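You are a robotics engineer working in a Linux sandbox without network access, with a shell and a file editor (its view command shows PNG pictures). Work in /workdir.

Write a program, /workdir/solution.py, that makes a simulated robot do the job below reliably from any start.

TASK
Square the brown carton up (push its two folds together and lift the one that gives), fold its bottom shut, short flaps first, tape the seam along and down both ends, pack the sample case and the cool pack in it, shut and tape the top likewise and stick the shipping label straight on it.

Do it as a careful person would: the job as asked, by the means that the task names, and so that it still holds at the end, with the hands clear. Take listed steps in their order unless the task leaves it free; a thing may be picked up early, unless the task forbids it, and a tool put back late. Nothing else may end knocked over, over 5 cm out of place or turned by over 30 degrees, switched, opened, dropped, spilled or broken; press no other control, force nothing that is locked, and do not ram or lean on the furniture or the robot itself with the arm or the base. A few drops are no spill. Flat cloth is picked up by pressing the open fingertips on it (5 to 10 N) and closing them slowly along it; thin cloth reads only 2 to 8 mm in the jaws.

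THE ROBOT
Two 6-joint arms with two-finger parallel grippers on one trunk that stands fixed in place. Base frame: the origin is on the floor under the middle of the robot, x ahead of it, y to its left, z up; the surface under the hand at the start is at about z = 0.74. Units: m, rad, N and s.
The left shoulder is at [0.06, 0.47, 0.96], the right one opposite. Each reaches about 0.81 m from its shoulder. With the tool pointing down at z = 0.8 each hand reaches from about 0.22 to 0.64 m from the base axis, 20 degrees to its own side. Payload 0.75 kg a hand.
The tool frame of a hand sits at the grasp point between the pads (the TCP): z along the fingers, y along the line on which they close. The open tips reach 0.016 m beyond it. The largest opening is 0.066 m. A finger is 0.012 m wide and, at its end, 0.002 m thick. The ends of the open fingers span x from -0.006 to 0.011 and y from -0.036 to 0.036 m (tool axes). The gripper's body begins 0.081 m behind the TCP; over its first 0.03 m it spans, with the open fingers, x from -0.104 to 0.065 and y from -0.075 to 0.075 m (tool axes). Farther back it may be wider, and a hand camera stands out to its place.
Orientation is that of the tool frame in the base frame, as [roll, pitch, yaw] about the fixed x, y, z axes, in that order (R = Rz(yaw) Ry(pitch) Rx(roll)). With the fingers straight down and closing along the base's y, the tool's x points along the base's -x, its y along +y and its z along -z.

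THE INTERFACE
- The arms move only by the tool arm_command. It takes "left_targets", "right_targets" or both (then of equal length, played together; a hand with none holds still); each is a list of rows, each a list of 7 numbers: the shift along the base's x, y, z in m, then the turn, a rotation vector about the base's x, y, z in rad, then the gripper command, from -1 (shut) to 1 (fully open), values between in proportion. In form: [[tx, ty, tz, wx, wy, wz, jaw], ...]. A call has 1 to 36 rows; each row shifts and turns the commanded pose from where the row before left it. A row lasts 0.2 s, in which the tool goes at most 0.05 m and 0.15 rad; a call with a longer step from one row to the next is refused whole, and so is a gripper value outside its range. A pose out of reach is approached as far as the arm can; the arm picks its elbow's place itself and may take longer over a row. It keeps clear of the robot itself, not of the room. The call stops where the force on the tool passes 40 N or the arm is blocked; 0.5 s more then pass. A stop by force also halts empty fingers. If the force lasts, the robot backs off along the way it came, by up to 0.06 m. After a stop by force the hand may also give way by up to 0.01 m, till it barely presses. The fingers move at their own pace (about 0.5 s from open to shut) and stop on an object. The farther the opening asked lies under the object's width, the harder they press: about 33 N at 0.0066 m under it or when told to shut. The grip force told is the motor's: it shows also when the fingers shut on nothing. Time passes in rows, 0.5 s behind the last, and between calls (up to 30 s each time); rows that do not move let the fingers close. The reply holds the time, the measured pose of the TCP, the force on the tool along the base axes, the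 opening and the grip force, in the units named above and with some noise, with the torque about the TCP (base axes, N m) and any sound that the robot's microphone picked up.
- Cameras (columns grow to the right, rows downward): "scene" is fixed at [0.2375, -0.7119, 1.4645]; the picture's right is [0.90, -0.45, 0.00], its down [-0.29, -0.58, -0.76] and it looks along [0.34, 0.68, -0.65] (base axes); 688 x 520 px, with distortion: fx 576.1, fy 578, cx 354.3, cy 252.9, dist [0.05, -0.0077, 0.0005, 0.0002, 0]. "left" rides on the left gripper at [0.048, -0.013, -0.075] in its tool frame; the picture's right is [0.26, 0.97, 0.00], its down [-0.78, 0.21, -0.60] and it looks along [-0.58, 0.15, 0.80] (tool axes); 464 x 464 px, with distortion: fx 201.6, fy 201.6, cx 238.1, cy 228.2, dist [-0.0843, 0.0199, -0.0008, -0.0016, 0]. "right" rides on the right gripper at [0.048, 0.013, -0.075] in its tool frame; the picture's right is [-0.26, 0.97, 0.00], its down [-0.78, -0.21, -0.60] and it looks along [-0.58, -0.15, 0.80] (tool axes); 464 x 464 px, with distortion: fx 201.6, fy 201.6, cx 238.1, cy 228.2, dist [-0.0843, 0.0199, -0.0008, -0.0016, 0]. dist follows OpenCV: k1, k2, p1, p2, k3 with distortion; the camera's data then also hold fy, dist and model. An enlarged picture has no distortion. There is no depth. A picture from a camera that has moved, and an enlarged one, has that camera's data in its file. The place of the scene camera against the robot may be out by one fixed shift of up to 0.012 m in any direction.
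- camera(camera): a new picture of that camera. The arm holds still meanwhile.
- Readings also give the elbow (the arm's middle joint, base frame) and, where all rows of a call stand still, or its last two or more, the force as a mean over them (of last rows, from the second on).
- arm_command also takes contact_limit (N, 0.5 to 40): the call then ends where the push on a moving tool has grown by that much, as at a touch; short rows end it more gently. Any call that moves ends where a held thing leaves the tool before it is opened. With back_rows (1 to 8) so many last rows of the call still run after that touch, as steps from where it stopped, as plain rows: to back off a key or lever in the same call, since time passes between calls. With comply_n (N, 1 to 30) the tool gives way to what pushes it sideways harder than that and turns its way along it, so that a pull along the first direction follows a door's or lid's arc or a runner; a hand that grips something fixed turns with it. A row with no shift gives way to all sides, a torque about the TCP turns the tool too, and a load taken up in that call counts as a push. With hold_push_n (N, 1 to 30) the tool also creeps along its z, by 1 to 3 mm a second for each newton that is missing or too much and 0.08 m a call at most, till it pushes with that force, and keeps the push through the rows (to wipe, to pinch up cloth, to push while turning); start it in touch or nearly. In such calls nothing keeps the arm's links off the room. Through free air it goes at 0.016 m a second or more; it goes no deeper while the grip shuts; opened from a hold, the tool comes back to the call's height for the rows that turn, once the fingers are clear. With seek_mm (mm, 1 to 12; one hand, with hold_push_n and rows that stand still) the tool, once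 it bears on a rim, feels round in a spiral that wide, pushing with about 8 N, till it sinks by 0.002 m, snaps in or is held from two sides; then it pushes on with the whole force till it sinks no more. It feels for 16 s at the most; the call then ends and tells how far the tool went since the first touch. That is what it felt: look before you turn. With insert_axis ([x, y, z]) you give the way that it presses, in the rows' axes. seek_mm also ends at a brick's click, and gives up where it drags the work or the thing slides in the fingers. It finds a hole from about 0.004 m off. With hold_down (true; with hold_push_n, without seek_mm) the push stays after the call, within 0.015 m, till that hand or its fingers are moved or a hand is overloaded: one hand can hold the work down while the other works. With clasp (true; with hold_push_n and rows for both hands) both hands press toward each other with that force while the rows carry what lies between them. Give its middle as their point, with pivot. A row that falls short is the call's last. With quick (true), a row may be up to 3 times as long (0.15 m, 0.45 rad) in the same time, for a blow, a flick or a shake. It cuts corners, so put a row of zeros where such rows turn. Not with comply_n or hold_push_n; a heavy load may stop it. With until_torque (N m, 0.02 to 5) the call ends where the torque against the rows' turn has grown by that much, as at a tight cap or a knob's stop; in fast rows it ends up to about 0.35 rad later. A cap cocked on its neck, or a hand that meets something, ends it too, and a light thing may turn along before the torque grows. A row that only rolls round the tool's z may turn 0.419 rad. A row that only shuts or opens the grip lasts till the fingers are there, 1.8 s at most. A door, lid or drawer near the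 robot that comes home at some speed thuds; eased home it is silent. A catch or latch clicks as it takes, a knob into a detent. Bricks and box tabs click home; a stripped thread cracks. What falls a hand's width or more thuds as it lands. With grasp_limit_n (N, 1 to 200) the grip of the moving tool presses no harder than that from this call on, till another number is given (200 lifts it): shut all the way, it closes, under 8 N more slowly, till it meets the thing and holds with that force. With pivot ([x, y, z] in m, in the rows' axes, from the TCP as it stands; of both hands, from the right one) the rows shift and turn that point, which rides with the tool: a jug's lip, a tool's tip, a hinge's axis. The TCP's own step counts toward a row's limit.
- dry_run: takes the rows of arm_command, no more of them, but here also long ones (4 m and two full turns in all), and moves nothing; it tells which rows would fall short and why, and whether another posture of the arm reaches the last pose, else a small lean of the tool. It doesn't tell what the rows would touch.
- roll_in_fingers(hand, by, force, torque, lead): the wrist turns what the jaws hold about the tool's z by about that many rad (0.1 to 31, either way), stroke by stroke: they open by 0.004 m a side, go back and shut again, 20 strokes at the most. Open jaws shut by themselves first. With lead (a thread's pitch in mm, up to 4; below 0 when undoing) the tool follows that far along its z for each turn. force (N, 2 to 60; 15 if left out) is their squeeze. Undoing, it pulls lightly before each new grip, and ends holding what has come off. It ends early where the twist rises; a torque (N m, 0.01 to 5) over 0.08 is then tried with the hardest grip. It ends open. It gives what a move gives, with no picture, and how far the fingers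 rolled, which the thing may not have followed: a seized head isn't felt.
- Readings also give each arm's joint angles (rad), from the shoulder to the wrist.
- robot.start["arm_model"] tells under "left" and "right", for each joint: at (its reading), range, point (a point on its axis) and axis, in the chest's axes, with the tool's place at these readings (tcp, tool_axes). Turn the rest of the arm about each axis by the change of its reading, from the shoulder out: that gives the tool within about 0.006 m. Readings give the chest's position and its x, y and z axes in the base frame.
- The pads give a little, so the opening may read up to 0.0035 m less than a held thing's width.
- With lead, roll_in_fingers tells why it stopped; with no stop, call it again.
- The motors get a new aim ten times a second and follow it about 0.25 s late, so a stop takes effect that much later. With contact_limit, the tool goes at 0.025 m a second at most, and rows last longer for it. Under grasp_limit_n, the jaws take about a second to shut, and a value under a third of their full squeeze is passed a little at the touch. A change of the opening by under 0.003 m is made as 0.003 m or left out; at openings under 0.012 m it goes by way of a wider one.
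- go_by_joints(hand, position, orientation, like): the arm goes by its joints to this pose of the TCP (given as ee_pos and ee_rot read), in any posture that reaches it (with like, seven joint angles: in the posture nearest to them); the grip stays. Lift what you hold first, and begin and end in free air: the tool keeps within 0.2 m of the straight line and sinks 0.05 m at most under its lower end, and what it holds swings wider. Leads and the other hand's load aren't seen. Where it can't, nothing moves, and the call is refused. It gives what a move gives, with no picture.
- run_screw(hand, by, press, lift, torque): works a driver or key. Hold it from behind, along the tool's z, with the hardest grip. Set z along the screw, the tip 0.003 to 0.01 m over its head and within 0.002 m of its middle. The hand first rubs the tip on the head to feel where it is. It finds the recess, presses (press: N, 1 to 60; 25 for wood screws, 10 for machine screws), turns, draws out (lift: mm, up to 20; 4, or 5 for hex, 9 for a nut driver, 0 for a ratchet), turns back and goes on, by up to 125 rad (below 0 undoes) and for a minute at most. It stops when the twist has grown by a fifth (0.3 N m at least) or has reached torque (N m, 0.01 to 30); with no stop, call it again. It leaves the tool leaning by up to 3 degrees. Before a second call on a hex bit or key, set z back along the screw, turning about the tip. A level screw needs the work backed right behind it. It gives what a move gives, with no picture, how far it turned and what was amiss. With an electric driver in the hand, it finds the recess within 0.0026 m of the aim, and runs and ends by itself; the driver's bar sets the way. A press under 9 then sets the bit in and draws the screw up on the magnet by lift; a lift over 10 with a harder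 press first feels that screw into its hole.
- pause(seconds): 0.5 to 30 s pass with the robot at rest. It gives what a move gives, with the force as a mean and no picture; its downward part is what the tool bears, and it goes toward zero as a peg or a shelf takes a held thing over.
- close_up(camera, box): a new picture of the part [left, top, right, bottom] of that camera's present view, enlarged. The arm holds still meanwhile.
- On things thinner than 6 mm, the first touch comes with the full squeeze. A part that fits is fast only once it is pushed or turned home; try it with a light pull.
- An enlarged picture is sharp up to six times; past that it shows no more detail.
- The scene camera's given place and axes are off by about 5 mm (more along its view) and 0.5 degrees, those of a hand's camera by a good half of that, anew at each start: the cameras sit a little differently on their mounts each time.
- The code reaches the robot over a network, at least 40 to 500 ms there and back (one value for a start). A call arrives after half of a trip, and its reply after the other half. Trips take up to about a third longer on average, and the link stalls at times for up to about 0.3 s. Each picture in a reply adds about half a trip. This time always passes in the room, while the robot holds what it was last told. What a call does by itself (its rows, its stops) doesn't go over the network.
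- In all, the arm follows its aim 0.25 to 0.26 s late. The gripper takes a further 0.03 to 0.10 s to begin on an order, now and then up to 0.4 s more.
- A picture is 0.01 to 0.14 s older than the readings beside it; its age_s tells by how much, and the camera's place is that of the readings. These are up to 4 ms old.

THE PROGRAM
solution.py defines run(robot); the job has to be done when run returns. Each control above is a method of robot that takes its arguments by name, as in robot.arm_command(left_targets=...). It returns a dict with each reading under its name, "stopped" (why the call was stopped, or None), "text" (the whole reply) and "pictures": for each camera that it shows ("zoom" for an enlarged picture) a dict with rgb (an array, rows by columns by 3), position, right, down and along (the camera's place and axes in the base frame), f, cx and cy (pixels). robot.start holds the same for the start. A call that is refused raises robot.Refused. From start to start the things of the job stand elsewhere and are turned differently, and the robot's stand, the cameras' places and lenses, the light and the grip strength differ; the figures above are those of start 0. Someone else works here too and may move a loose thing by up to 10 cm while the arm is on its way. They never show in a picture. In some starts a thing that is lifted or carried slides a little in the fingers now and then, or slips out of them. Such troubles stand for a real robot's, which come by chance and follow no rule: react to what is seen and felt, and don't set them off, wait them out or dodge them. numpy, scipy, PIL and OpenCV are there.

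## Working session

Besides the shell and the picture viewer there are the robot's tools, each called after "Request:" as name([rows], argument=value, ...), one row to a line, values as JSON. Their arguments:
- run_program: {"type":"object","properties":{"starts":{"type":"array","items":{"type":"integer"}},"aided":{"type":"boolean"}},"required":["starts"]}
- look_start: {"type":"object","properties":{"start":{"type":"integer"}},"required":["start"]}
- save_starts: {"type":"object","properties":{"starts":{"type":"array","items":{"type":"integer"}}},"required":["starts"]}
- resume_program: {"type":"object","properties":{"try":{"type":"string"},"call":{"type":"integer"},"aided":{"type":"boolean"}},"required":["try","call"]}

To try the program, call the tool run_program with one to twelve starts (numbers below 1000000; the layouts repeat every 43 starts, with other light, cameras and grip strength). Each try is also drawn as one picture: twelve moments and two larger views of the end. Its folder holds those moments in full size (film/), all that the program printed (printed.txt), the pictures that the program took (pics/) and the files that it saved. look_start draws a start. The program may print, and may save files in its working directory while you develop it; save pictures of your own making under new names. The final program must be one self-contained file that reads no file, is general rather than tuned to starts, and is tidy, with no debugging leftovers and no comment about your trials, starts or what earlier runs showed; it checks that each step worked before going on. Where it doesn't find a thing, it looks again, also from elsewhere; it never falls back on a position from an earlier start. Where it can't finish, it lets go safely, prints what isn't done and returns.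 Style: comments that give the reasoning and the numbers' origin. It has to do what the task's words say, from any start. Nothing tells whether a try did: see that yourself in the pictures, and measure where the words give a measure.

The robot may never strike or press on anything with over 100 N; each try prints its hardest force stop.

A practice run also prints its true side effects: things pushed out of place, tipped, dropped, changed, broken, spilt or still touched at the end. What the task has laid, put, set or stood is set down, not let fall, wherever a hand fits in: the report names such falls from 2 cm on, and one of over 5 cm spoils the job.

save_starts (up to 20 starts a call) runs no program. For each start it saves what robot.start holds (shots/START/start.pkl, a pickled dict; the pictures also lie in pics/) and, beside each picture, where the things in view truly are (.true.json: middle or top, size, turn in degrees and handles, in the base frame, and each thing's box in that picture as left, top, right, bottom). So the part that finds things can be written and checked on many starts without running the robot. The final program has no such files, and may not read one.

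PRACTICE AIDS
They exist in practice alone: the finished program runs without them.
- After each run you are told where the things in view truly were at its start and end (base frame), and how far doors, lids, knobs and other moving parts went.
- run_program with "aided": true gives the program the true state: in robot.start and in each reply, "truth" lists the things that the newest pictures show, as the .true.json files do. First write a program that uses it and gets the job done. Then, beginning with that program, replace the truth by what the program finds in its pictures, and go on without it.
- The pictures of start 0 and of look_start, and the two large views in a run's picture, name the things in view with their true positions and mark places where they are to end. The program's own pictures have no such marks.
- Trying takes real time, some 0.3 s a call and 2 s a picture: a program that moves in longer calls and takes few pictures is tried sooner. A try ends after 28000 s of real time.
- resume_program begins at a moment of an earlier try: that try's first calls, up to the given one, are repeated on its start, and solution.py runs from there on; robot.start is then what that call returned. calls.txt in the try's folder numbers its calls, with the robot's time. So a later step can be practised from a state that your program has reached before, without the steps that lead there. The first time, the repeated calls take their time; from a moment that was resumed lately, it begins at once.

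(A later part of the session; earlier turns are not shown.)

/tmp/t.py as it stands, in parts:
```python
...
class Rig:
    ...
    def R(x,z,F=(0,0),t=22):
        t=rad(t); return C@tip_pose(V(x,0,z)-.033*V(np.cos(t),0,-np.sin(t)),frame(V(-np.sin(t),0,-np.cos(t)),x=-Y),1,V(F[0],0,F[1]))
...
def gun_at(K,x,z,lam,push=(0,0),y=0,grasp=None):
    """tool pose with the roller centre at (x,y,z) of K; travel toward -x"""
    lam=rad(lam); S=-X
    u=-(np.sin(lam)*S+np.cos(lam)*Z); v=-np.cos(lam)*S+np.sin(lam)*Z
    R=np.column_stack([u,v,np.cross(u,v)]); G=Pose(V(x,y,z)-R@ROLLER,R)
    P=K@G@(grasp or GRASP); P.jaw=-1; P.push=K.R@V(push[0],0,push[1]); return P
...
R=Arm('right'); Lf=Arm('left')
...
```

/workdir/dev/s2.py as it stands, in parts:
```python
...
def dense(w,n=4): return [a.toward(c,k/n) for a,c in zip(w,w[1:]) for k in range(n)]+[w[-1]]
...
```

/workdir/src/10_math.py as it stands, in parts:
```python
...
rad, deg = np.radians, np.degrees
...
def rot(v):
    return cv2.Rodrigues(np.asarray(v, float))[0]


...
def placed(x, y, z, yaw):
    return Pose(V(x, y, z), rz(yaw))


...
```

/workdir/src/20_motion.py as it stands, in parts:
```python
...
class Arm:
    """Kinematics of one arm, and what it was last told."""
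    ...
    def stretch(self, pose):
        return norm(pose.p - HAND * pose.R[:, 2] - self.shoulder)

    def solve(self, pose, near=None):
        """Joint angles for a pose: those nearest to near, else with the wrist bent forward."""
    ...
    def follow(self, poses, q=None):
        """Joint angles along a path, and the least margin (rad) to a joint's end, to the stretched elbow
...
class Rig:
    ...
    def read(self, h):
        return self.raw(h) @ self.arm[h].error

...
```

```bash
cd /workdir; cat src/10_math.py src/20_motion.py
```

```text
import re

import cv2
import numpy as np
from scipy.optimize import least_squares
from scipy.spatial.transform import Rotation

rad, deg = np.radians, np.degrees
HANDS = ('left', 'right')
TABLE = 0.74


class Trouble(Exception):
    """A step cannot be done or did not work."""


# ---------------------------------------------------------------- geometry

def V(*a):
    return np.array(a, float)


X, Y, Z = np.eye(3)
ZERO = V(0, 0, 0)


def norm(v):
    return float(np.linalg.norm(v))


def unit(v):
    return np.asarray(v, float) / np.linalg.norm(v)


def rot(v):
    return cv2.Rodrigues(np.asarray(v, float))[0]


def rotvec(R):
    return Rotation.from_matrix(R).as_rotvec()


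def rx(a):
    return rot(a * X)


def ry(a):
    return rot(a * Y)


def rz(a):
    return rot(a * Z)


def wrap(a, period=2 * np.pi):
    return (a + period / 2) % period - period / 2


def frame(z, x=None, y=None):
    """Axes with the given z, and x (or y) as near to the given one as possible."""
    z = unit(z)
    if x is None:
        x = np.cross(y, z)
    x = unit(x - z * (x @ z))
    return np.column_stack([x, np.cross(z, x), z])


class Pose:
    """A place and its axes. As a hand's target it also holds the jaw command (None: as before)
    and the force with which the hand is to push."""

    def __init__(self, p, R, jaw=None, push=ZERO):
        self.p, self.R, self.jaw, self.push = np.asarray(p, float), R, jaw, push

    def __matmul__(self, o):
        if isinstance(o, Pose):
            return Pose(self.p + self.R @ o.p, self.R @ o.R, o.jaw, self.R @ o.push)
        return self.p + np.asarray(o, float) @ self.R.T

    def inv(self):
        return Pose(-self.R.T @ self.p, self.R.T)

    def but(self, shift=ZERO, jaw=None, push=None):
        return Pose(self.p + shift, self.R, self.jaw if jaw is None else jaw, self.push if push is None else push)

    def toward(self, o, f):
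        return Pose(self.p + f * (o.p - self.p), rot(f * rotvec(o.R @ self.R.T)) @ self.R, o.jaw,
                    self.push + f * (o.push - self.push))

    @property
    def yaw(self):
        return float(np.arctan2(self.R[1, 0], self.R[0, 0]))


def placed(x, y, z, yaw):
    return Pose(V(x, y, z), rz(yaw))


def jaw_for(width):
    return 2 * width / 0.066 - 1


# ---------------------------------------------------------------- the arms

# Link lengths as robot.start['arm_model'] gives them; with all joints at zero the arm points straight up.
UPPER, ELBOW_OFFSET, FOREARM, HAND = 0.3, 0.0595, 0.3, 0.1998
Q_LOW = V(-3.05, -1.81, 0.04, -3.05, -1.83, -3.05)
Q_HIGH = V(3.05, 1.22, 3.10, 3.05, 2.19, 3.05)
# How far each joint trails its aim, measured as command less reading: by friction (rad), by the arm's own
# weight (rad per m of lever) and under a load (rad per N m). The shoulder's friction grows with what it bears.
FRICTION = V(0.002, 0.001, 0.0085, 0.0045, 0.0045, 0.0035)
LOAD_FRICTION = V(0, 0.72, 0, 0, 0, 0)
SAG = V(0, 0.036, 0.029, 0.08, 0.06, 0)
GIVE = V(0.015, 0.0042, 0.0042, 0.025, 0.008, 0.08)
TIP = 0.016
# Outermost points of the gripper's body in tool axes: finger rail, both camera mounts, wrist.
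BODY = V(*[(x, s * y, z) for s in (-1, 1) for x, y, z in (
    (0.02, 0.075, -0.081), (-0.02, 0.075, -0.081), (0, 0.075, -0.111), (-0.104, 0.025, -0.081),
    (-0.104, 0.025, -0.13), (0.065, 0.025, -0.065), (0.065, 0.025, -0.11), (0.03, 0.035, -0.2), (-0.03, 0.035, -0.2))])


class Arm:
    """Kinematics of one arm, and what it was last told."""

    def __init__(self, name):
        self.name = name
        self.side = 1 if name == 'left' else -1
        self.shoulder = V(0.06, 0.47 * self.side, 0.96)
        self.sign = V(-self.side, 1, 1, -self.side, 1, -self.side)
        self.goal = self.command = self.q = None
        self.drag = np.zeros(6)        # the way each joint last turned, -1 to 1
        self.load = (0.0, ZERO)        # weight held, and where in tool axes
        self.point = TIP * Z           # what the hand pushes with, in tool axes
        self.error = Pose(ZERO, np.eye(3))     # where the tool truly is, in the tool frame that is read

    def tool(self, q):
        return self.chain(q)[0] @ self.error

    def chain(self, q):
        """The tool's pose as it is read, with a point and the axis of each joint."""
        a = q * self.sign
        R0 = rz(a[0])
        R2 = R0 @ ry(a[1] + a[2])
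        R3 = R2 @ rz(a[3])
        R = R3 @ ry(a[4]) @ rz(a[5])
        elbow = self.shoulder + R0 @ ry(a[1]) @ V(ELBOW_OFFSET, 0, UPPER)
        wrist = elbow + FOREARM * R2[:, 2]
        points = V(self.shoulder, self.shoulder, elbow, wrist, wrist, wrist)
        axes = V(Z, R0[:, 1], R0[:, 1], R2[:, 2], R3[:, 1], R[:, 2]) * self.sign[:, None]
        return Pose(wrist + HAND * R[:, 2], R), points, axes

    def stretch(self, pose):
        return norm(pose.p - HAND * pose.R[:, 2] - self.shoulder)

    def solve(self, pose, near=None):
        """Joint angles for a pose: those nearest to near, else with the wrist bent forward."""
        pose = pose @ self.error.inv()
        d = pose.p - HAND * pose.R[:, 2] - self.shoulder
        upper, offset = np.hypot(UPPER, ELBOW_OFFSET), np.arctan2(ELBOW_OFFSET, UPPER)
        bend = np.arccos(np.clip((d @ d - upper ** 2 - FOREARM ** 2) / (2 * upper * FOREARM), -1, 1))
        lean = np.arctan2(np.hypot(d[0], d[1]), d[2]) - np.arctan2(FOREARM * np.sin(bend), upper + FOREARM * np.cos(bend))
        waist = np.arctan2(d[1], d[0])
        M = (rz(waist) @ ry(lean + bend)).T @ pose.R
        q = self.sign * V(waist, lean - offset, bend + offset, np.arctan2(M[1, 2], M[0, 2]),
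                          np.arccos(np.clip(M[2, 2], -1, 1)), np.arctan2(M[2, 1], -M[2, 0]))
        if near is None:
            return q
        both = [near + wrap(c - near) for c in (q, q * V(1, 1, 1, 1, -1, 1) + V(0, 0, 0, np.pi, 0, np.pi))]
        return min(both, key=lambda c: norm(c - near))

    def follow(self, poses, q=None):
        """Joint angles along a path, and the least margin (rad) to a joint's end, to the stretched elbow
        and to the straight wrist, where the forearm would have to spin."""
        qs = []
        for pose in poses:
            q = self.solve(pose, q)
            qs.append(q)
        qs = np.array(qs)
        margin = min((qs - Q_LOW).min(), (Q_HIGH - qs).min(), qs[:, 2].min() - 0.45, np.abs(qs[:, 4]).min() - 0.15)
        return qs, margin

    def bend(self, q, push):
        """How far the soft joints give way under the arm's weight, its load and a push."""
        pose, points, axes = self.chain(q)
        pose = pose @ self.error

        def torque(at, force):
            return (np.cross(at - points, force) * axes).sum(1)

        weight, where = self.load
        return (SAG * torque(points[4] + 0.08 * pose.R[:, 2], Z)
                + GIVE * (torque(pose @ self.point, push) + torque(pose @ where, weight * Z)))

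    def aim(self, q, drag, push):
        """The pose to command so that the joints come to rest at q while the hand pushes as asked."""
        bend = self.bend(q, push)
        return self.chain(q + bend + (FRICTION + LOAD_FRICTION * np.abs(bend)) * drag)[0]


class Rig:
    """Moves the hands through true, absolute poses."""

    def __init__(self, robot):
        self.robot, self.reply, self.halted = robot, robot.start, False
        self.arm = {h: Arm(h) for h in HANDS}
        for h, arm in self.arm.items():
            arm.q = self.joints(h)
            arm.command = arm.goal = self.read(h).but(jaw=1.0)

    def call(self, name, **args):
        reply = getattr(self.robot, name)(**args)
        if 'left_ee_pos' in reply:
            self.reply = reply
        return reply

    def raw(self, h):
        return Pose(self.reply[h + '_ee_pos'], Rotation.from_euler('xyz', self.reply[h + '_ee_rot']).as_matrix())

    def read(self, h):
        return self.raw(h) @ self.arm[h].error

    def joints(self, h):
        return np.delete(self.reply[h + '_joint angles'], 2)

    def force(self, h):
        return V(*self.reply[h + '_contact_force'])

    def width(self, h):
        return self.reply[h + '_grip_width']

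    def heard(self, sound):
        return bool(re.search('heard:.*' + sound, self.reply['text']))

    def goal(self, h):
        return self.arm[h].goal

    def move(self, ways, step=0.03, turn=0.11, **options):
        """Each hand goes through its list of poses, the hands in step with each other. Tells if it ran through."""
        ways = {h: [w] if isinstance(w, Pose) else list(w) for h, w in ways.items()}
        paths = {h: [self.goal(h)] for h in ways}
        for i in range(max(map(len, ways.values()))):
            legs = {}
            for h, way in ways.items():
                a, b = paths[h][-1], way[min(i, len(way) - 1)]
                legs[h] = a, b if b.jaw is not None else b.but(jaw=a.jaw)
            rows = max(max(norm(b.p - a.p) / step, norm(rotvec(b.R @ a.R.T)) / turn, norm(b.push - a.push) / 3)
                       for a, b in legs.values())
            rows = max(1, int(np.ceil(rows - 1e-6)))
            for h, (a, b) in legs.items():
                paths[h] += [a.toward(b, k / rows) for k in range(1, rows + 1)]
        plans = {h: self.plan(self.arm[h], path[1:]) for h, path in paths.items()}
        count = len(next(iter(paths.values()))) - 1
        for first in range(1, count + 1, 36):
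            reply = self.call('arm_command', **options,
                              **{h + '_targets': [s[0] for s in plan[first:first + 36]] for h, plan in plans.items()})
            why = reply['stopped'] or ' '.join(l for l in reply['text'].split('\n') if 'out of reach' in l)
            row = re.search(r'row (\d+)', why)
            last = min(count, first + (int(row[1]) - 1 if row else 35))
            self.halted = why
            for h, plan in plans.items():
                arm = self.arm[h]
                _, arm.command, arm.goal, arm.q, arm.drag = plan[last]
            if 'force' in why:
                # Both commands have been reset to where the hands were, and the arms have sagged from there.
                for arm in self.arm.values():
                    arm.drag = -np.sign(arm.bend(arm.q, ZERO))
                self.trim(*HANDS)
            elif why:
                self.trim(*plans)
            if why:
                return False
        return True

    @staticmethod
    def plan(arm, path):
        q, drag, command = arm.q, arm.drag, arm.command
        plan = [(None, command, arm.goal, q, drag)]
        for pose in path:
            before, q = q, arm.solve(pose, q)
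            drag = np.clip(drag + (q - before) / 0.004, -1, 1)
            aim = arm.aim(q, drag, pose.push)
            shift, turn = aim.p - command.p, rotvec(aim.R @ command.R.T)
            shift *= min(1, 0.0499 / (norm(shift) + 1e-9))
            turn *= min(1, 0.1499 / (norm(turn) + 1e-9))
            command = Pose(command.p + shift, rot(turn) @ command.R)
            plan.append(([*map(float, shift), *map(float, turn), float(pose.jaw)], command, pose, q, drag))
        return plan

    def trim(self, *hands):
        """Take the hand as being just where it was meant to be. Rows are relative, so the moves that follow
        make up for whatever it was off by."""
        for h in hands:
            arm = self.arm[h]
            arm.goal = self.read(h).but(jaw=arm.goal.jaw, push=ZERO)
            arm.q = arm.solve(arm.goal, self.joints(h))
            arm.command = arm.aim(arm.q, arm.drag, ZERO)

    def settle(self, targets, within=0.0015, **options):
        """Move through free air, and correct what the readings show to be left over."""
        self.move(targets, **options)
        ends = {h: w if isinstance(w, Pose) else w[-1] for h, w in targets.items()}
        for _ in range(2):
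            off = {h: end for h, end in ends.items() if norm(self.read(h).p - end.p) > within}
            if not off or self.halted:
                break
            self.trim(*off)
            self.move(off)

    def swing(self, targets):
        """Go by evenly turning joints to poses in free air, given with the joint angles to end in."""
        qs = {h: (self.arm[h].q, q) for h, (_, q) in targets.items()}
        for h, (a, b) in list(qs.items()):
            if a[4] * b[4] < 0:
                self.flip(h, *targets[h])
                del qs[h]
        if qs:
            n = int(max(np.abs(b - a).max() for a, b in qs.values()) / 0.1) + 1
            self.move({h: [self.arm[h].tool(a + (b - a) * k / n).but(jaw=targets[h][0].jaw) for k in range(1, n + 1)]
                       for h, (a, b) in qs.items()}, step=0.045, turn=0.14)

    def flip(self, h, pose, q):
        """Rows cannot take the wrist through its straight position; the robot's own joint move can."""
        arm = self.arm[h]
        raw = pose @ arm.error.inv()
        self.call('go_by_joints', hand=h, position=raw.p.tolist(), like=np.insert(q, 2, 0).tolist(),
                  orientation=Rotation.from_matrix(raw.R).as_euler('xyz').tolist())
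        arm.command, arm.goal, arm.drag = raw, pose.but(jaw=arm.goal.jaw), np.zeros(6)
        arm.q = arm.solve(pose, self.joints(h))

    def pause(self, seconds):
        self.call('pause', seconds=seconds)
```

```bash
cd /workdir; cat dev/debug.py dev/s0.py dev/s1.py dev/s2.py; cat mk.sh res.sh
```

```text
import sys, pickle, copy, time
np.set_printoptions(precision=4, suppress=True, linewidth=200)
class DRig(Rig):
    def __init__(s,robot):
        s.n=0; s.T={}; s.hist=[]; s.states={}; s.mem={}; s.scene=None
        super().__init__(robot); s.note(robot.start)
    def note(s,r):
        if r.get('truth'):
            s.fresh={t['name'].replace('brown carton ',''):t for t in r['truth']}; s.T.update(s.fresh)
    def snap(s): s.states[s.n]=pickle.dumps(dict(arm={h:{k:(('P',v.p,v.R,v.jaw,v.push) if isinstance(v,Pose) else v) for k,v in a.__dict__.items()} for h,a in s.arm.items()},n=s.n,mem=s.mem,scene=s.scene,T=s.T,reply={k:v for k,v in s.reply.items() if k!='pictures'}))
    def restore(s,run,n):
        s.states={k:v for k,v in pickle.load(open(f'/workdir/runs/{run}/states.pkl','rb')).items() if k<=n}
        d=pickle.loads(s.states[n]); s.n=d['n']; s.mem=d['mem']; s.scene=d['scene']; s.T={**d['T'],**s.T}; s.reply=d['reply']
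        for h,a in d['arm'].items(): s.arm[h].__dict__.update({k:(Pose(*v[1:]) if isinstance(v,tuple) and isinstance(v[0],str) else v) for k,v in a.items()})
    def call(s,name,**k):
        s.snap(); r=super().call(name,**k); s.n+=1; s.note(r)
        s.hist.append((name,k,{a:b for a,b in r.items() if a!='pictures'}))
        why=(r.get('stopped') or '')+' '.join(l for l in r['text'].split('\n') if 'out of reach' in l)
        if why and 'as was asked' not in why: print('  STOP',s.n,why[:200])
        return r
    def pic(s,cam='scene'): return s.call('camera',camera=cam)['pictures'][cam]
    def zoom(s,cam,box): return s.call('close_up',camera=cam,box=[int(b) for b in box])['pictures']['zoom']
    def zoom_at(s,p,half=0.2):
        if s.scene is None: s.scene={k:v for k,v in (s.robot.start['pictures'].get('scene') or s.pic()).items() if k!='rgb'}
        c=s.scene; d=np.asarray(p)-c['position']; z=d@c['along']
        u=c['cx']+c['f']*(d@c['right'])/z; v=c['cy']+c['f']*(d@c['down'])/z; w=half*c['f']/z
        return s.zoom('scene',[max(0,u-w*1.33),max(0,v-w),min(688,u+w*1.33),min(520,v+w)])
    def show(s,tag='',hands=HANDS):
        o='[%d t%.0f] %s'%(s.n,s.reply['t'],tag)
        for h in hands:
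            r=s.read(h); g=s.goal(h)
            o+=' |%s p%s e%s F%s w%.0f'%(h[0],np.round(r.p*1e3).astype(int),np.round((r.p-g.p)*1e3).astype(int),np.round(s.force(h)).astype(int),1e3*s.width(h))
        extra=[l[:150] for l in s.reply['text'].split('\n') if not l.startswith(('left','right','chest','t:','stop'))]
        print(re.sub(r' +',' ',o).replace('[ ','['),*extra)
    def carton(s):
        o='    '; c=s.fresh.get('brown carton')
        if c: o+='C%s y%d t%s '%(c['centre'],c['yaw'],c['tilt'])
        for k,t in sorted(s.fresh.items()):
            if 'now' in t and abs(t['now'])>=1 and k not in ('right wall','left wall'): o+=''.join(w[0] for w in k.split()[:2])+':%d '%(t['now'] if k!='back wall' else 180-t['now'])
        print(o)
def run(robot):
    sys.stdout=open('log.txt','w',buffering=1)
    b=DRig(robot)
    try: main(b)
    except SystemExit: print('GUARD')
    finally:
        b.snap(); pickle.dump(b.hist,open('hist.pkl','wb')); pickle.dump(b.states,open('states.pkl','wb'))
L_,W_,H_,FL=0.21,0.145,0.101,0.074
def tip_pose(p,R,jaw=None,push=ZERO): return Pose(p-TIP*R[:,2],R,jaw,push)
def go(b,targets):
    t={}
    for h,p in targets.items():
        a=b.arm[h]; t[h]=(p,a.solve(p))
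    b.swing(t); b.trim(*targets); 
def square(b,C):
    def L(x,z,t,F=(0,0)):
        t=rad(t); return C@tip_pose(V(x,0,z),frame(V(np.sin(t),0,-np.cos(t)),y=Y),-1,V(F[0],0,F[1]))
    def R(x,z,F=(0,0),t=22):
        t=rad(t); return C@tip_pose(V(x,0,z)-.033*V(np.cos(t),0,-np.sin(t)),frame(V(-np.sin(t),0,-np.cos(t)),x=-Y),1,V(F[0],0,F[1]))
    def loc(h,w): return C.R.T@(b.read(h).p-w.p)
    go(b,dict(left=L(-.125,.2,20),right=R(.27,.2)))
    b.settle(dict(left=L(-.118,.02,20),right=R(.265,.02))); b.show('over')
    b.move(dict(left=L(-.118,-.02,20)),contact_limit=4); zl=loc('left',L(0,0,20))[2]
    b.move(dict(right=R(.265,-.02)),contact_limit=4); zr=loc('right',R(0,0))[2]; b.show('down'); print(zl,zr)
    b.move(dict(right=R(.265,zr+.02),left=L(-.118,zl+.01,20)),step=.005); b.trim('left','right')
    b.settle(dict(right=R(.26,zr+.009),left=L(-.118,zl,20)),step=.005); b.show('up')
    b.move(dict(right=R(.228,zr+.009)),step=.005); b.show('in'); b.carton()
    xc=loc('right',R(0,0))[0]; xl=loc('left',L(0,0,20))[0]; print(xl,xc,loc('right',R(0,zr)))
    def at(th,f,dx=0,down=0,dr=0):
        th=rad(th); d=unit([L_+W_*np.cos(th),W_*np.sin(th)])
        return R(xc-W_+(W_+dr)*np.cos(th)+dx,zr+.004+(W_+dr)*np.sin(th),-f*d-down*V(np.cos(th),np.sin(th)))
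    b.move(dict(left=L(xl,zl,20,(6,0)),right=at(2,8))); b.show('squeeze')
    b.move(dict(left=L(xl,zl,20,(13,0)),right=at(10,15)),step=.005); b.show('10'); b.carton()
    b.move(dict(left=[L(xl,zl,20,(11,0)),L(xl,zl,20,(4,0))],right=[at(20,13),at(40,5,0,2)]),step=.01); b.show('40'); b.carton()
    b.move(dict(left=[L(xl+.02*k,zl+.005+.001*k,20+4*k,(2,0)) for k in range(1,6)],right=[at(40+8*k,2,.02*k,4) for k in range(1,6)]),step=.01); b.show('80'); b.carton()
    b.move(dict(left=L(xl+.11,.014,50,(3,0)),right=at(92,2,.11,7)),step=.005); b.show('92'); b.carton()
    b.move(dict(left=[L(xl+.07,.016,50),L(-.12,.12,45),L(-.2,.25,20)],right=[at(98,1,.11,8),at(103,1,.11,8)]),step=.015); b.show('left off'); b.carton()
    b.move(dict(right=[at(t,1,.11,5) for t in (110,118,126,134)]),step=.01); b.show('134'); b.carton()
    b.pause(8); b.carton()
    b.move(dict(right=[at(t,0,.11,0,d) for t,d in ((126,.002),(116,.003),(106,.004),(96,.006),(86,.012),(76,.03))]+[R(.33,.25)]),step=.01); b.show('back'); b.carton()
def path_between(A,B,lo,hi,clear=.015,n=8):
    """box poses from A to B, the corners (lo..hi in box axes) just clear of the table"""
    corners=V(*[(x,y,z) for x in (lo[0],hi[0]) for y in (lo[1],hi[1]) for z in (lo[2],hi[2])])
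    out=[A]
    for k in range(n+1):
        P=A.toward(B,k/n); out.append(P.but(shift=Z*(TABLE+clear-(P@corners)[:,2].min())))
    return out+[B]
def clasp_plan(b,path,n_left,half,jaw=0.0,verbose=True,off=ZERO,phs=(-30,-20,-10,0,10,20,30)):
    """n_left: outward wall normal (box axes) for left hand"""
    mid=path[len(path)//2]; res={}
    for h,s in (('left',1),('right',-1)):
        n=s*n_left; arm=b.arm[h]; best=[]
        down=mid.R.T@(-Z); down=unit(down-n*(down@n))
        for inc in (25,30,35,40):
            for ph in phs:
                d=rot(n*rad(ph))@down; z=-n*np.cos(rad(inc))+d*np.sin(rad(inc))
                for blk in (1,-1):
                    if blk==1 and inc>40: continue
                    R=frame(z,x=blk*d); g=tip_pose(off+n*(half+.006*np.sin(rad(inc))),R,jaw_for(jaw))
                    poses=[path[0]@g.but(shift=n*.04)]+[P@g for P in path]+[path[-1]@g.but(shift=n*.04)]
                    low=min((p@BODY)[:,2].min() for p in poses)-TABLE
                    for flip in (0,1):
                        q0=arm.solve(poses[0])
                        if flip: q0=wrap(q0*V(1,1,1,1,-1,1)+V(0,0,0,np.pi,0,np.pi))
                        qs,m=arm.follow(poses,q0)
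                        best.append((min(m,.3)+min(0,low-.075)*10-.002*abs(inc-35)-.001*abs(ph)-.1*flip,m,low,inc,ph,blk,flip,g,qs))
        best.sort(key=lambda t:-t[0]); res[h]=best[0]
        if verbose:
            for t in best[:2]: print(h,np.round(t[:7],3),np.round(t[8][0],2),np.round(t[8][-1],2))
    return res
def clasp(b,path,n_left,half,force=6,off=ZERO,**kw):
    pl=clasp_plan(b,path,n_left,half,off=off,**kw); N=dict(left=n_left,right=-n_left); G={h:pl[h][7] for h in HANDS}
    pre={h:path[0]@G[h].but(shift=N[h]*.04) for h in HANDS}
    up={h:pre[h].but(shift=.12*Z) for h in HANDS}
    b.swing({h:(up[h],b.arm[h].solve(up[h],pl[h][8][0])) for h in HANDS}); b.trim(*HANDS)
    b.settle({h:[pre[h],path[0]@G[h].but(shift=N[h]*.015)] for h in HANDS}); b.show('pre')
    b.move({h:path[0]@G[h].but(push=-N[h]*force) for h in HANDS},step=.005); b.show('clasped'); b.carton()
    b.move({h:[P@G[h].but(push=-N[h]*force) for P in path[1:len(path)//2+1]] for h in HANDS},step=.012,turn=.07); b.show('mid'); b.carton(); b.zoom_at(path[0].p,.25)
    b.move({h:[P@G[h].but(push=-N[h]*force) for P in path[len(path)//2+1:]] for h in HANDS},step=.012,turn=.07); b.show('end'); b.carton(); b.zoom_at(path[-1].p,.25)
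    b.move({h:[path[-1]@G[h],path[-1]@G[h].but(shift=N[h]*.04)] for h in HANDS},step=.01); b.show('open'); b.carton()
def upright(b,top=None):
    l,r=[V(*b.T[k+' wall']['centre']) for k in HANDS]; d=r-l; c=(l+r)/2
    return placed(c[0],c[1],c[2]+.0505,np.arctan2(d[1],d[0]))
def go2(b,ways):
    t={}
    for h,w in ways.items():
        a=b.arm[h]; c=[]
        for flip in (0,1):
            q0=a.solve(w[0])
            if flip: q0=wrap(q0*V(1,1,1,1,-1,1)+V(0,0,0,np.pi,0,np.pi))
            qs,m=a.follow(w,q0); c.append((min(m,.25)-.05*(q0[4]*a.q[4]<0),m,qs))
        _,m,qs=max(c,key=lambda t:t[0]); print(h,'margin %.2f'%m,np.round(qs[0],2),np.round(qs[-1],2)); t[h]=(w[0],qs[0])
    b.swing(t); b.trim(*ways)
ROLLER=V(.1415,-.0505,0)
GRASP=Pose(V(-.042,-.017,-.008),frame(-Z,x=-X))
def gun_at(K,x,z,lam,push=(0,0),y=0,grasp=None):
    """tool pose with the roller centre at (x,y,z) of K; travel toward -x"""
    lam=rad(lam); S=-X
    u=-(np.sin(lam)*S+np.cos(lam)*Z); v=-np.cos(lam)*S+np.sin(lam)*Z
    R=np.column_stack([u,v,np.cross(u,v)]); G=Pose(V(x,y,z)-R@ROLLER,R)
    P=K@G@(grasp or GRASP); P.jaw=-1; P.push=K.R@V(push[0],0,push[1]); return P
def straddle(K,x,z,f=0,t=40,az=0):
    t=rad(t); R=rz(rad(az))@frame(V(np.sin(t),0,-np.cos(t)),x=Z)
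    return K@tip_pose(V(x,0,z+.006*np.sin(t)),R,1,-f*Z)
def take_gun(b):
    g=b.T['red tape gun']; G=placed(*g['centre'],rad(g['yaw'])); b.mem['gun']=(G.p,G.R)
    P=(G@GRASP).but(jaw=jaw_for(.05))
    go2(b,dict(right=[P.but(shift=.15*Z),P])); b.settle(dict(right=[P.but(shift=.05*Z),P])); b.show('at gun')
    b.move(dict(right=[P.but(jaw=-1)]*3),grasp_limit_n=200); b.show('grip')
    b.arm['right'].load=(3,GRASP.inv()@V(.03,0,0)); b.arm['right'].point=GRASP.inv()@ROLLER
    b.move(dict(right=[P.but(shift=.03*Z,jaw=-1),P.but(shift=.3*Z,jaw=-1)]),step=.02); b.show('lifted')
def gun_true(b):
    g=b.fresh.get('red tape gun'); print('    gun',g and {k:g[k] for k in ('centre','yaw','tilt','handles') if k in g},[k for k in b.fresh if 'tape' in k and 'gun' not in k])
def gshow(b,tag):
    b.show(tag,['right']); g=b.fresh.get('red tape gun'); s='     Tq%s dR%s'%(b.reply['right_wrist_torque'],np.round(deg(rotvec(b.read('right').R@b.goal('right').R.T)),1))
    if g:
        d=V(*g['handles'][0])-V(*g['centre']); u=-b.read('right').R[:,0]; w=-b.read('right').R[:,2]
        # handle = centre -.094u -.017v
        a=np.arctan2(d[2],d[0])-np.arctan2(.094,-.017); v=V(np.cos(a),0,np.sin(a)); u=V(np.sin(a),0,-np.cos(a))
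        s+=' roller%s lam%.0f'%(np.round(1e3*(upright(b).inv()@roller_true(b))),deg(a))
    print(s,[k for k in b.fresh if 'tape' in k and 'gun' not in k],end=''); b.carton()
    if b.width('right')>.0245 or b.halted: b.zoom_at(upright(b).p,.2); raise SystemExit
def hand_zoom(b,h,p,half=60):
    c=b.pic(h); d=p-c['position']; z=d@c['along']; u=c['cx']+c['f']*(d@c['right'])/z; v=c['cy']+c['f']*(d@c['down'])/z
    return b.zoom(h,np.clip([u-half,v-half,u+half,v+half],0,464))

def yaw_to(b,K,K2):
    g=Pose(V(0,-.0745,.04),frame(-Z,y=Y),jaw_for(.03))
    way=[K@g.but(shift=.07*Z),K@g]+[(K.toward(K2,f)@g).but(shift=.02*Z) for f in (0,.25,.5,.75,1)]
    go2(b,dict(right=way)); b.settle(dict(right=way[:2]))
    b.move(dict(right=[way[1].but(jaw=-1)]*3),grasp_limit_n=15)
    b.move(dict(right=way[2].but(jaw=-1)),step=.01)
    b.move(dict(right=[w.but(jaw=-1) for w in way[3:]]),step=.015,turn=.1)
    b.move(dict(right=(K2@g).but(jaw=-1)),step=.01)
    b.move(dict(right=[K2@g,K2@g,K2@g.but(shift=.09*Z)])); b.show('off'); b.carton()
def long_flaps(b,K):
    N=dict(left=Y,right=-Y)
    def F(h,phi,t,f=0,gap=0,r=.05):
        n=N[h]; phi,t=rad(phi),rad(t); along=-n*np.sin(phi)+Z*np.cos(phi); out=n*np.cos(phi)+Z*np.sin(phi)
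        R=frame(-n*np.sin(t)-Z*np.cos(t),x=Z)
        p=n*.0745+r*along+out*(.002+gap+.006*abs(R[:,0]@out))
        return K@tip_pose(p,R,-1,-out*f)
    seq=[(10,50,1),(20,48,2),(30,46,3),(50,43,3),(70,40,4),(90,38,8)]
    go2(b,{h:[F(h,0,50,0,.04).but(shift=.08*Z),F(h,0,50,0,.015)]+[F(h,*s) for s in seq] for h in HANDS})
    b.settle({h:F(h,0,50,0,.015) for h in HANDS})
    b.move({h:[F(h,*s) for s in seq] for h in HANDS},step=.008); b.show('folded'); b.carton()
    b.pause(10); b.carton()
    b.move({h:[F(h,70,40),F(h,50,43),F(h,30,46,0,.04)] for h in HANDS},step=.01); b.show('off'); b.carton()
def side_hold(K,x,z,f=0,t=45):
    t=rad(t); return K@tip_pose(V(x,.052,z+.006*np.sin(t)),rz(rad(-60))@frame(V(np.sin(t),0,-np.cos(t)),x=Z),-1,-f*Z)

def roller_true(b):
    g=b.fresh['red tape gun']; c=V(*g['centre']); d=V(*g['handles'][0])-c
    w=-b.read('right').R[:,2]; d=unit(d); w=unit(w-d*(w@d)); e=np.cross(w,d)   # d=-(.984u+.178v)
    u=-.984*d+.178*e; v=-.178*d-.984*e
    return c+.1415*u-.0505*v
def side_hold(K,x,z,f=0,t=48,y=.03,az=-75):
    t=rad(t); return K@tip_pose(V(x,y,z+.006*np.sin(t)),rz(rad(az))@frame(V(np.sin(t),0,-np.cos(t)),x=-Z),-1,-f*Z)
# ---- generic helpers (prototype of the final steps)
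def lean(t,az,up=1):
    """tool axes tilted t from straight down, pointing toward azimuth az; up=1 camera on the upper side"""
    t=rad(t); return rz(rad(az))@frame(V(np.sin(t),0,-np.cos(t)),x=up*V(np.cos(t),0,np.sin(t)))
def dense(w,n=4): return [a.toward(c,k/n) for a,c in zip(w,w[1:]) for k in range(n)]+[w[-1]]
def enter(b,ways):
    t={}
    for h,w in ways.items():
        a=b.arm[h]; c=[]; w=dense(w)
        for flip in (0,1):
            q0=a.solve(w[0])
            if flip: q0=wrap(q0*V(1,1,1,1,-1,1)+V(0,0,0,np.pi,0,np.pi))
            qs,m=a.follow(w,q0); c.append((min(m,.25)-.05*(q0[4]*a.q[4]<0),m,qs))
        _,m,qs=max(c,key=lambda t:t[0]); print('  ',h,'margin %.2f stretch %.3f'%(m,max(a.stretch(p) for p in w)),np.round(qs[0],1),np.round(qs[-1],1)); t[h]=(w[0],qs[0])
        if m<.05: raise SystemExit
    b.swing(t); b.trim(*ways)
NOSE=V(*[(.1415+.012*np.cos(a),-.0505+.012*np.sin(a),w) for a in np.arange(0,6.28,.3) for w in (-.029,.026)])
def roll_up(G,grasp):
    """tool poses that stand the gun from flat (G) on its edge, nose on the table"""
    out=[]; nose=V(.1415,-.0505,-.029)
    for s in np.linspace(0,1,7):
        R=G.R@ry(rad(30*s))@rx(rad(90*s)); P=Pose(G@nose-R@nose,R)
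        out.append((P.but(shift=Z*(TABLE-(P@NOSE)[:,2].min()))@grasp).but(jaw=-1))
    return out
def gun_in_hand(b):
    g=b.fresh['red tape gun']; c=V(*g['centre']); d=unit(V(*g['handles'][0])-c); T=b.read('right')
    w=-T.R[:,2]; w=unit(w-d*(w@d)); e=np.cross(w,d); u=-.984*d+.178*e; v=-.178*d-.984*e
    b.grasp=Pose(c,np.column_stack([unit(u),unit(v),w])).inv()@T; b.mem['grasp']=(b.grasp.p,b.grasp.R)
    print('   grasp',np.round(1e3*b.grasp.p),np.round(deg(rotvec(GRASP.R@b.grasp.R.T)),1))
    b.arm['right'].load=(3,b.grasp.inv()@V(.03,0,0)); b.arm['right'].point=b.grasp.inv()@ROLLER
def take_gun(b,limit=200):
    g=b.T['red tape gun']; G=placed(*g['centre'],rad(g['yaw'])); b.mem['gun']=(G.p,G.R)
    P=(G@GRASP).but(jaw=jaw_for(.05)); up=roll_up(G,GRASP); top=up[-1].but(shift=.2*Z)
    enter(b,dict(right=[P.but(shift=.2*Z)]+up+[top])); b.settle(dict(right=[P.but(shift=.05*Z),P]))
    b.move(dict(right=[P.but(jaw=-1)]*4),grasp_limit_n=limit); b.show('grip',['right'])
    b.arm['right'].load=(2,ZERO); b.move(dict(right=up),step=.02,turn=.08)
    b.arm['right'].load=(3,GRASP.inv()@V(.03,0,0)); b.move(dict(right=top)); gun_in_hand(b)
def return_gun(b):
    G=Pose(*b.mem['gun']); way=roll_up(G,b.grasp)[::-1]
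    enter(b,dict(right=[way[0].but(shift=.2*Z)]+way)); b.settle(dict(right=way[0].but(shift=.02*Z))); b.move(dict(right=way[0]),step=.005)
    b.arm['right'].load=(2,ZERO); b.move(dict(right=way[1:]),step=.02,turn=.08)
    b.arm['right'].load=(0,ZERO); b.arm['right'].point=TIP*Z; P=way[-1].but(jaw=jaw_for(.055))
    b.move(dict(right=[P,P,P,P.but(shift=.04*Z),P.but(shift=.25*Z)])); print('   gun',b.fresh.get('red tape gun',{}).get('centre'),G.p)
def stroke(b,K):
    def G(x,z,l,p=(0,0),tw=0):
        P=gun_at(K,x,z,l,p,grasp=b.grasp); P.R=rot(K.R@Y*rad(tw))@P.R; return P
    def sh(tag):
        h=[l for l in b.reply['text'].split('\n') if 'heard' in l]
        print('[%d] %s Tq%.2f w%.1f'%(b.n,tag,V(*b.reply['right_wrist_torque'])@K.R@Y,1e3*b.width('right')),np.round(1e3*(K.inv()@roller_true(b))),h,end=''); b.carton()
        if b.halted: raise SystemExit
    S=lambda z,f=0,fx=0: straddle(K,-.078,z,f,az=-28,t=48).but(push=K.R@V(fx,0,-f))
    enter(b,dict(left=[S(.12),S(0)]))
    b.settle(dict(left=S(.055)))
    b.move(dict(left=[S(z,f) for z,f in ((.025,3),(.012,6),(.003,8),(.002,14))]),step=.005); b.show('press',['left']); b.carton()
    enter(b,dict(right=[G(.15,.08,-8),G(.14,-.046,-8),G(.121,-.046,-8,tw=20),G(.121,0,-8,tw=20),G(.1,.014,-3),G(-.035,.014,0),G(-.1,.014,47),G(-.125,-.046,47,tw=-20),G(-.121,-.046,28)]))
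    b.settle(dict(right=[G(.145,-.056,-8),G(.133,-.046,-8)]),step=.015); gun_in_hand(b)
    tw=np.interp(b.reply['right_gripper_force'],[20,26,33],[17,10,5])
    b.move(dict(right=[G(.121,-.046,-8),G(.121,-.046,-8,(-4,0),tw)],left=[S(.002,14),S(.002,14,3)]),step=.005,turn=.05); sh('far')
    b.move(dict(right=G(.121,.001,-8,(-4,0),tw+2)),step=.005); sh('up')
    b.move(dict(right=[G(.121,.003,-8),G(.121,.02,-5)],left=S(.002,14)),step=.005,turn=.06); sh('clear'); gun_in_hand(b)
    b.settle(dict(right=G(.1,.02,-3))); b.move(dict(right=[G(.1,.014,-3),G(.098,.014,-3,(-1,-7))]),step=.004); sh('down')
    b.move(dict(right=[G(.07,.014,5,(0,-7)),G(-.035,.014,5,(0,-7))]),step=.008); sh('top')
    b.move(dict(left=[S(.002),S(.04),S(.08).but(shift=K.R@V(0,.14,0),jaw=-1)]))
    b.move(dict(right=[G(-.07,.014,25,(0,-7)),G(-.095,.014,40,(0,-6),-tw/2)]),step=.008,turn=.06); sh('edge')
    enter(b,dict(left=[side_hold(K,.02,.08,y=.12),side_hold(K,.02,.03),side_hold(K,.02,0)]))
    b.settle(dict(left=side_hold(K,.02,.02)))
    b.move(dict(left=[side_hold(K,.02,.002),side_hold(K,.02,.002,16)]),step=.005)
    b.move(dict(right=G(-.104,.014,40,(0,-6),-tw/2)),step=.004); sh('edge2')
    b.move(dict(right=[G(-.106,.018,43),G(-.13,.016,47)]),step=.005,turn=.06); sh('out'); gun_in_hand(b)
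    b.move(dict(right=[G(-.128,-.005,47),G(-.121,-.007,47),G(-.121,-.008,47,(4,0),-tw)]),step=.005,turn=.05); sh('near')
    b.move(dict(right=G(-.121,-.048,47,(4,0),-tw-2)),step=.005); sh('down')
    b.move(dict(right=G(-.121,-.048,47,(2,0))),turn=.06); sh('ease')
    b.move(dict(right=G(-.121,-.048,28,(3,0))),turn=.05); sh('cut')
    b.move(dict(right=[G(-.15,-.04,30),G(-.15,.1,25)]),step=.015); sh('off'); gun_in_hand(b)
    b.move(dict(right=G(-.1,.1,25).but(shift=-.2*Y),left=[side_hold(K,.02,.03),side_hold(K,.02,.12,y=.2)])); b.zoom_at(K.p,.16)
#!/bin/bash
cd /workdir; cat src/[1-8]*.py dev/debug.py "$@" > solution.py; python3 -m py_compile solution.py
#!/bin/bash
cd /workdir; L=$(./last.sh); echo $L $(date +%T); cat $L/log.txt; tail -n 8 $L/printed.txt | grep -v '^$'; python3 sheet.py ${1:-3} ${2:-450} $(ls $L/pics/*.png | grep -v /000_) 2>/dev/null
```

View /workdir/start0/pics/000_scene.png

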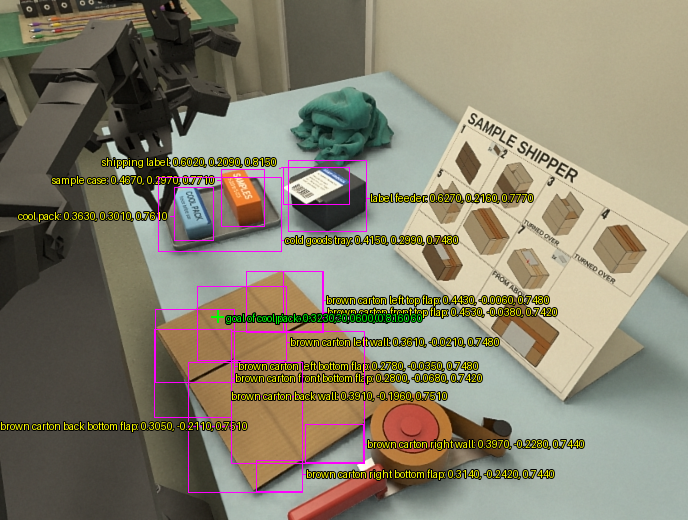

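```bash
cd /workdir; cat dev/e28.py; cat runs/056_start24/log.txt; ls runs/056_start24 runs/056_start24/*/ | head -60; cat dev/vis.py dev/off.py dev/lay.py
```

```text
def main(b):
    b.restore('046_start24',74)
    for a in b.arm.values(): a.error=Pose(ZERO,np.eye(3))
    K=upright(b)
    b.move({h:b.goal(h).but(shift=V(0,.06*b.arm[h].side,.08)) for h in HANDS})
    take_gun(b,20); b.pic('right'); stroke(b,K); return_gun(b); b.pic()
   right margin 0.18 stretch 0.416 [ 0.2 -0.1  2.   0.   1.2  0.2] [-0.5  0.3  1.8  1.3  2.  -0.1]
[80 t248] grip |r p[367 -419 762] e[2 -2 1] F[-4 -1 0] w22
   grasp [-40. -15.  -5.] [-0.5  2.7 -0.3]
   left margin 0.53 stretch 0.551 [ 1.3  0.5  1.1 -0.6  0.9 -2.2] [ 1.3  0.6  1.3 -0.8  0.7 -1.9]
[87 t270] press |l p[301 -106 929] e[-3 0 -3] F[1 -2 17] w66
    C[0.38, -0.192, 0.864] y-9 t90 bb:90 bt:4 bw:89 fb:90 lb:90 rb:90 
   right margin 0.05 stretch 0.567 [0.2 0.6 0.9 1.5 1.2 1.8] [ 1.  -0.2  2.5  2.6  0.8 -0.1]
GUARD
runs/056_start24:
calls.txt
film
film.png
hist.pkl
log.txt
pics
printed.txt
solution.py
states.pkl

runs/056_start24/film/:
00_161s.png
01_181s.png
02_181s.png
03_193s.png
04_205s.png
05_217s.png
06_217s.png
07_234s.png
08_248s.png
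09_263s.png
10_263s.png
11_270s.png

runs/056_start24/pics/:
115_right.json
115_right.png
def project(c,P):
    d=np.asarray(P,float)-c['position']; z=d@np.asarray(c['along'])
    x=(d@np.asarray(c['right']))/z; y=(d@np.asarray(c['down']))/z
    if 'dist' in c:
        k1,k2,p1,p2,k3=c['dist']; r2=x*x+y*y; g=1+r2*(k1+r2*(k2+r2*k3))
        x,y=x*g+2*p1*x*y+p2*(r2+2*x*x),y*g+p1*(r2+2*y*y)+2*p2*x*y
    return np.stack([c['cx']+c['f']*x,c['cy']+c.get('fy',c['f'])*y],-1)
def rays(c,uv):
    uv=np.asarray(uv,float); x0=(uv[...,0]-c['cx'])/c['f']; y0=(uv[...,1]-c['cy'])/c.get('fy',c['f']); x,y=x0,y0
    if 'dist' in c:
        k1,k2,p1,p2,k3=c['dist']
        for _ in range(12):
            r2=x*x+y*y; g=1+r2*(k1+r2*(k2+r2*k3))
            x,y=(x0-2*p1*x*y-p2*(r2+2*x*x))/g,(y0-p1*(r2+2*y*y)-2*p2*x*y)/g
    return x[...,None]*np.asarray(c['right'])+y[...,None]*np.asarray(c['down'])+np.asarray(c['along'])
def on_level(c,uv,z):
    d=rays(c,uv); return np.asarray(c['position'])+d*((z-c['position'][2])/d[...,2])[...,None]
def ortho(c,O,ex,ey,w,h,res):
    """picture of plane: col along ex, row along ey, centred on O"""
    a,b=np.meshgrid((np.arange(w)-w/2)*res,(np.arange(h)-h/2)*res)
    uv=project(c,np.asarray(O)+a[...,None]*ex+b[...,None]*ey).astype(np.float32)
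    return cv2.remap(c['rgb'],uv[...,0],uv[...,1],cv2.INTER_LINEAR)
exec(open('/workdir/dev/base.py').read()); exec(open('/workdir/dev/vis.py').read())
import json,glob
from PIL import Image, ImageDraw
def load(f):
    c=json.load(open(f[:-4]+'.json')); c={k:(np.array(v) if isinstance(v,list) else v) for k,v in c.items()}
    c['rgb']=np.array(Image.open(f).convert('RGB')); return c
ST=pickle.load(open('/workdir/shots/0/start.pkl','rb'))
KIN={h:Kin(ST['arm_model'][h]) for h in ('left','right')}
def save(a,f='/workdir/pics/s.png'): Image.fromarray(a).save(f)
def truth(s):
    T={}
    for c in ['scene','left','right']:
        for t in json.load(open(f'/workdir/shots/{s}/pics/000_{c}.true.json'))['things']: T[t['name'].replace('brown carton ','')]=t
    return T
def poly(im,c,P,col=(255,0,255),k=1):
    P=np.array(P); Q=np.vstack([np.linspace(P[i],P[(i+1)%len(P)],12) for i in range(len(P))])
    if ((Q-c['position'])@c['along']).min()<0.02: return
    cv2.polylines(im,[np.round(((project(c,Q)+.5)*k-.5)*8).astype(np.int32)],True,col,1,cv2.LINE_AA,3)
def rect(C,yaw,x0,x1,y0,y1,z):
    return [V(C[0],C[1],0)+rz(rad(yaw))@V(x,y,z) for x,y in ((x0,y0),(x1,y0),(x1,y1),(x0,y1))]
import json,pickle,glob,numpy as np
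def truth(s):
    T={}
    for c in ['scene','left','right']:
        for t in json.load(open(f'/workdir/shots/{s}/pics/000_{c}.true.json'))['things']: T[t['name'].replace('brown carton ','')]=t
    return T
if __name__=='__main__':
  T=truth(24); print({k:T[k]['size'] for k in ('cold goods tray','label feeder','sample case','cool pack','shipping label')}, T['sample case'], T['shipping label'])
  for s in range(43):
    T=truth(s); o='%2d'%s
    for k in ('brown carton','cold goods tray','sample case','cool pack','shipping label','red tape gun'):
        t=T.get(k); o+=' | '+('%3d %4d %4d'%(t['centre'][0]*1e3,t['centre'][1]*1e3,t['yaw']) if t else '      -      ')
    print(o)
```

```bash
cd /workdir; cat > dev/t7.py <<'E'
exec(open('src/10_math.py').read()); exec(open('src/20_motion.py').read()); exec(open('dev/debug.py').read())
for f in ('s0','s1','s2'): exec(open(f'dev/{f}.py').read())
a=Arm('right')
for (x,y,yaw) in ((.391,-.118,-9),(.385,-.125,-7),(.385,-.125,-3),(.39,-.14,-3),(.39,-.14,0),(.39,-.16,0),(.39,-.16,5),(.4,-.16,0),(.4,-.18,0)):
  for H in (.915,.848):
    K=placed(x,y,H,rad(yaw))
    def G(x,z,l,p=(0,0),tw=0):
        P=gun_at(K,x,z,l,p); P.R=rot(K.R@Y*rad(tw))@P.R; return P
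    l0=-5
    w=dense([G(.15,.08,l0),G(.14,-.046,l0),G(.121,-.046,l0,tw=20),G(.121,0,l0,tw=20),G(.1,.014,-3),G(-.035,.014,0),G(-.1,.014,47),G(-.125,-.046,47,tw=-20),G(-.121,-.046,28)])
    qs,m=a.follow(w,a.solve(w[0]))
    print(x,y,yaw,H,'m %.2f'%m,'stretch %.3f'%max(a.stretch(p) for p in w),'qmax',np.round(qs.max(0),2),'qmin',np.round(qs.min(0),2))
E
python3 dev/t7.py
```

```text
0.391 -0.118 -9 0.915 m 0.11 stretch 0.558 qmax [1.24 0.65 2.6  2.94 1.18 1.66] qmin [ 0.26 -0.26  1.    1.57  0.72 -1.05]
0.391 -0.118 -9 0.848 m 0.08 stretch 0.536 qmax [1.24 0.76 2.63 2.97 1.29 1.48] qmin [ 0.26 -0.03  1.17  1.66  1.01 -1.12]
0.385 -0.125 -7 0.915 m 0.18 stretch 0.559 qmax [1.22 0.65 2.65 2.87 1.22 1.67] qmin [ 0.26 -0.31  0.99  1.57  0.74 -1.01]
0.385 -0.125 -7 0.848 m 0.14 stretch 0.537 qmax [1.22 0.76 2.68 2.91 1.32 1.49] qmin [ 0.26 -0.07  1.16  1.65  1.03 -1.11]
0.385 -0.125 -3 0.915 m 0.37 stretch 0.575 qmax [1.13 0.71 2.69 2.68 1.26 1.72] qmin [ 0.27 -0.33  0.83  1.55  0.81 -0.91]
0.385 -0.125 -3 0.848 m 0.31 stretch 0.554 qmax [1.13 0.81 2.72 2.74 1.36 1.54] qmin [ 0.27 -0.09  1.03  1.62  1.08 -1.08]
0.39 -0.14 -3 0.915 m 0.37 stretch 0.576 qmax [1.06 0.72 2.73 2.61 1.29 1.73] qmin [ 0.24 -0.37  0.82  1.55  0.84 -0.88]
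0.39 -0.14 -3 0.848 m 0.34 stretch 0.555 qmax [1.06 0.82 2.76 2.68 1.38 1.55] qmin [ 0.24 -0.12  1.02  1.62  1.1  -1.08]
0.39 -0.14 0 0.915 m 0.24 stretch 0.588 qmax [0.98 0.76 2.74 2.45 1.32 1.79] qmin [ 0.26 -0.38  0.69  1.54  0.92 -0.8 ]
0.39 -0.14 0 0.848 m 0.32 stretch 0.567 qmax [0.98 0.86 2.78 2.54 1.41 1.59] qmin [ 0.26 -0.13  0.92  1.6   1.15 -1.06]
0.39 -0.16 0 0.915 m 0.29 stretch 0.583 qmax [0.9  0.74 2.8  2.37 1.36 1.76] qmin [ 0.22 -0.44  0.74  1.55  0.97 -0.76]
0.39 -0.16 0 0.848 m 0.27 stretch 0.562 qmax [0.9  0.84 2.83 2.47 1.45 1.58] qmin [ 0.22 -0.17  0.96  1.6   1.19 -1.07]
0.39 -0.16 5 0.915 m -0.02 stretch 0.602 qmax [0.72 0.9  2.8  2.12 1.42 1.91] qmin [ 0.24 -0.43  0.43  1.53  1.14 -0.66]
0.39 -0.16 5 0.848 m 0.26 stretch 0.581 qmax [0.72 0.92 2.84 2.2  1.48 1.65] qmin [ 0.24 -0.16  0.77  1.58  1.29 -1.05]
0.4 -0.16 0 0.915 m 0.17 stretch 0.593 qmax [0.85 0.8  2.78 2.32 1.36 1.82] qmin [ 0.22 -0.41  0.62  1.54  1.   -0.74]
0.4 -0.16 0 0.848 m 0.29 stretch 0.572 qmax [0.85 0.88 2.81 2.41 1.44 1.61] qmin [ 0.22 -0.15  0.87  1.59  1.2  -1.05]
0.4 -0.18 0 0.915 m 0.22 stretch 0.589 qmax [0.76 0.77 2.82 2.23 1.4  1.79] qmin [ 0.18 -0.46  0.67  1.55  1.06 -0.7 ]
0.4 -0.18 0 0.848 m 0.24 stretch 0.568 qmax [0.76 0.86 2.86 2.32 1.47 1.6 ] qmin [ 0.18 -0.19  0.91  1.59  1.24 -1.07]
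```

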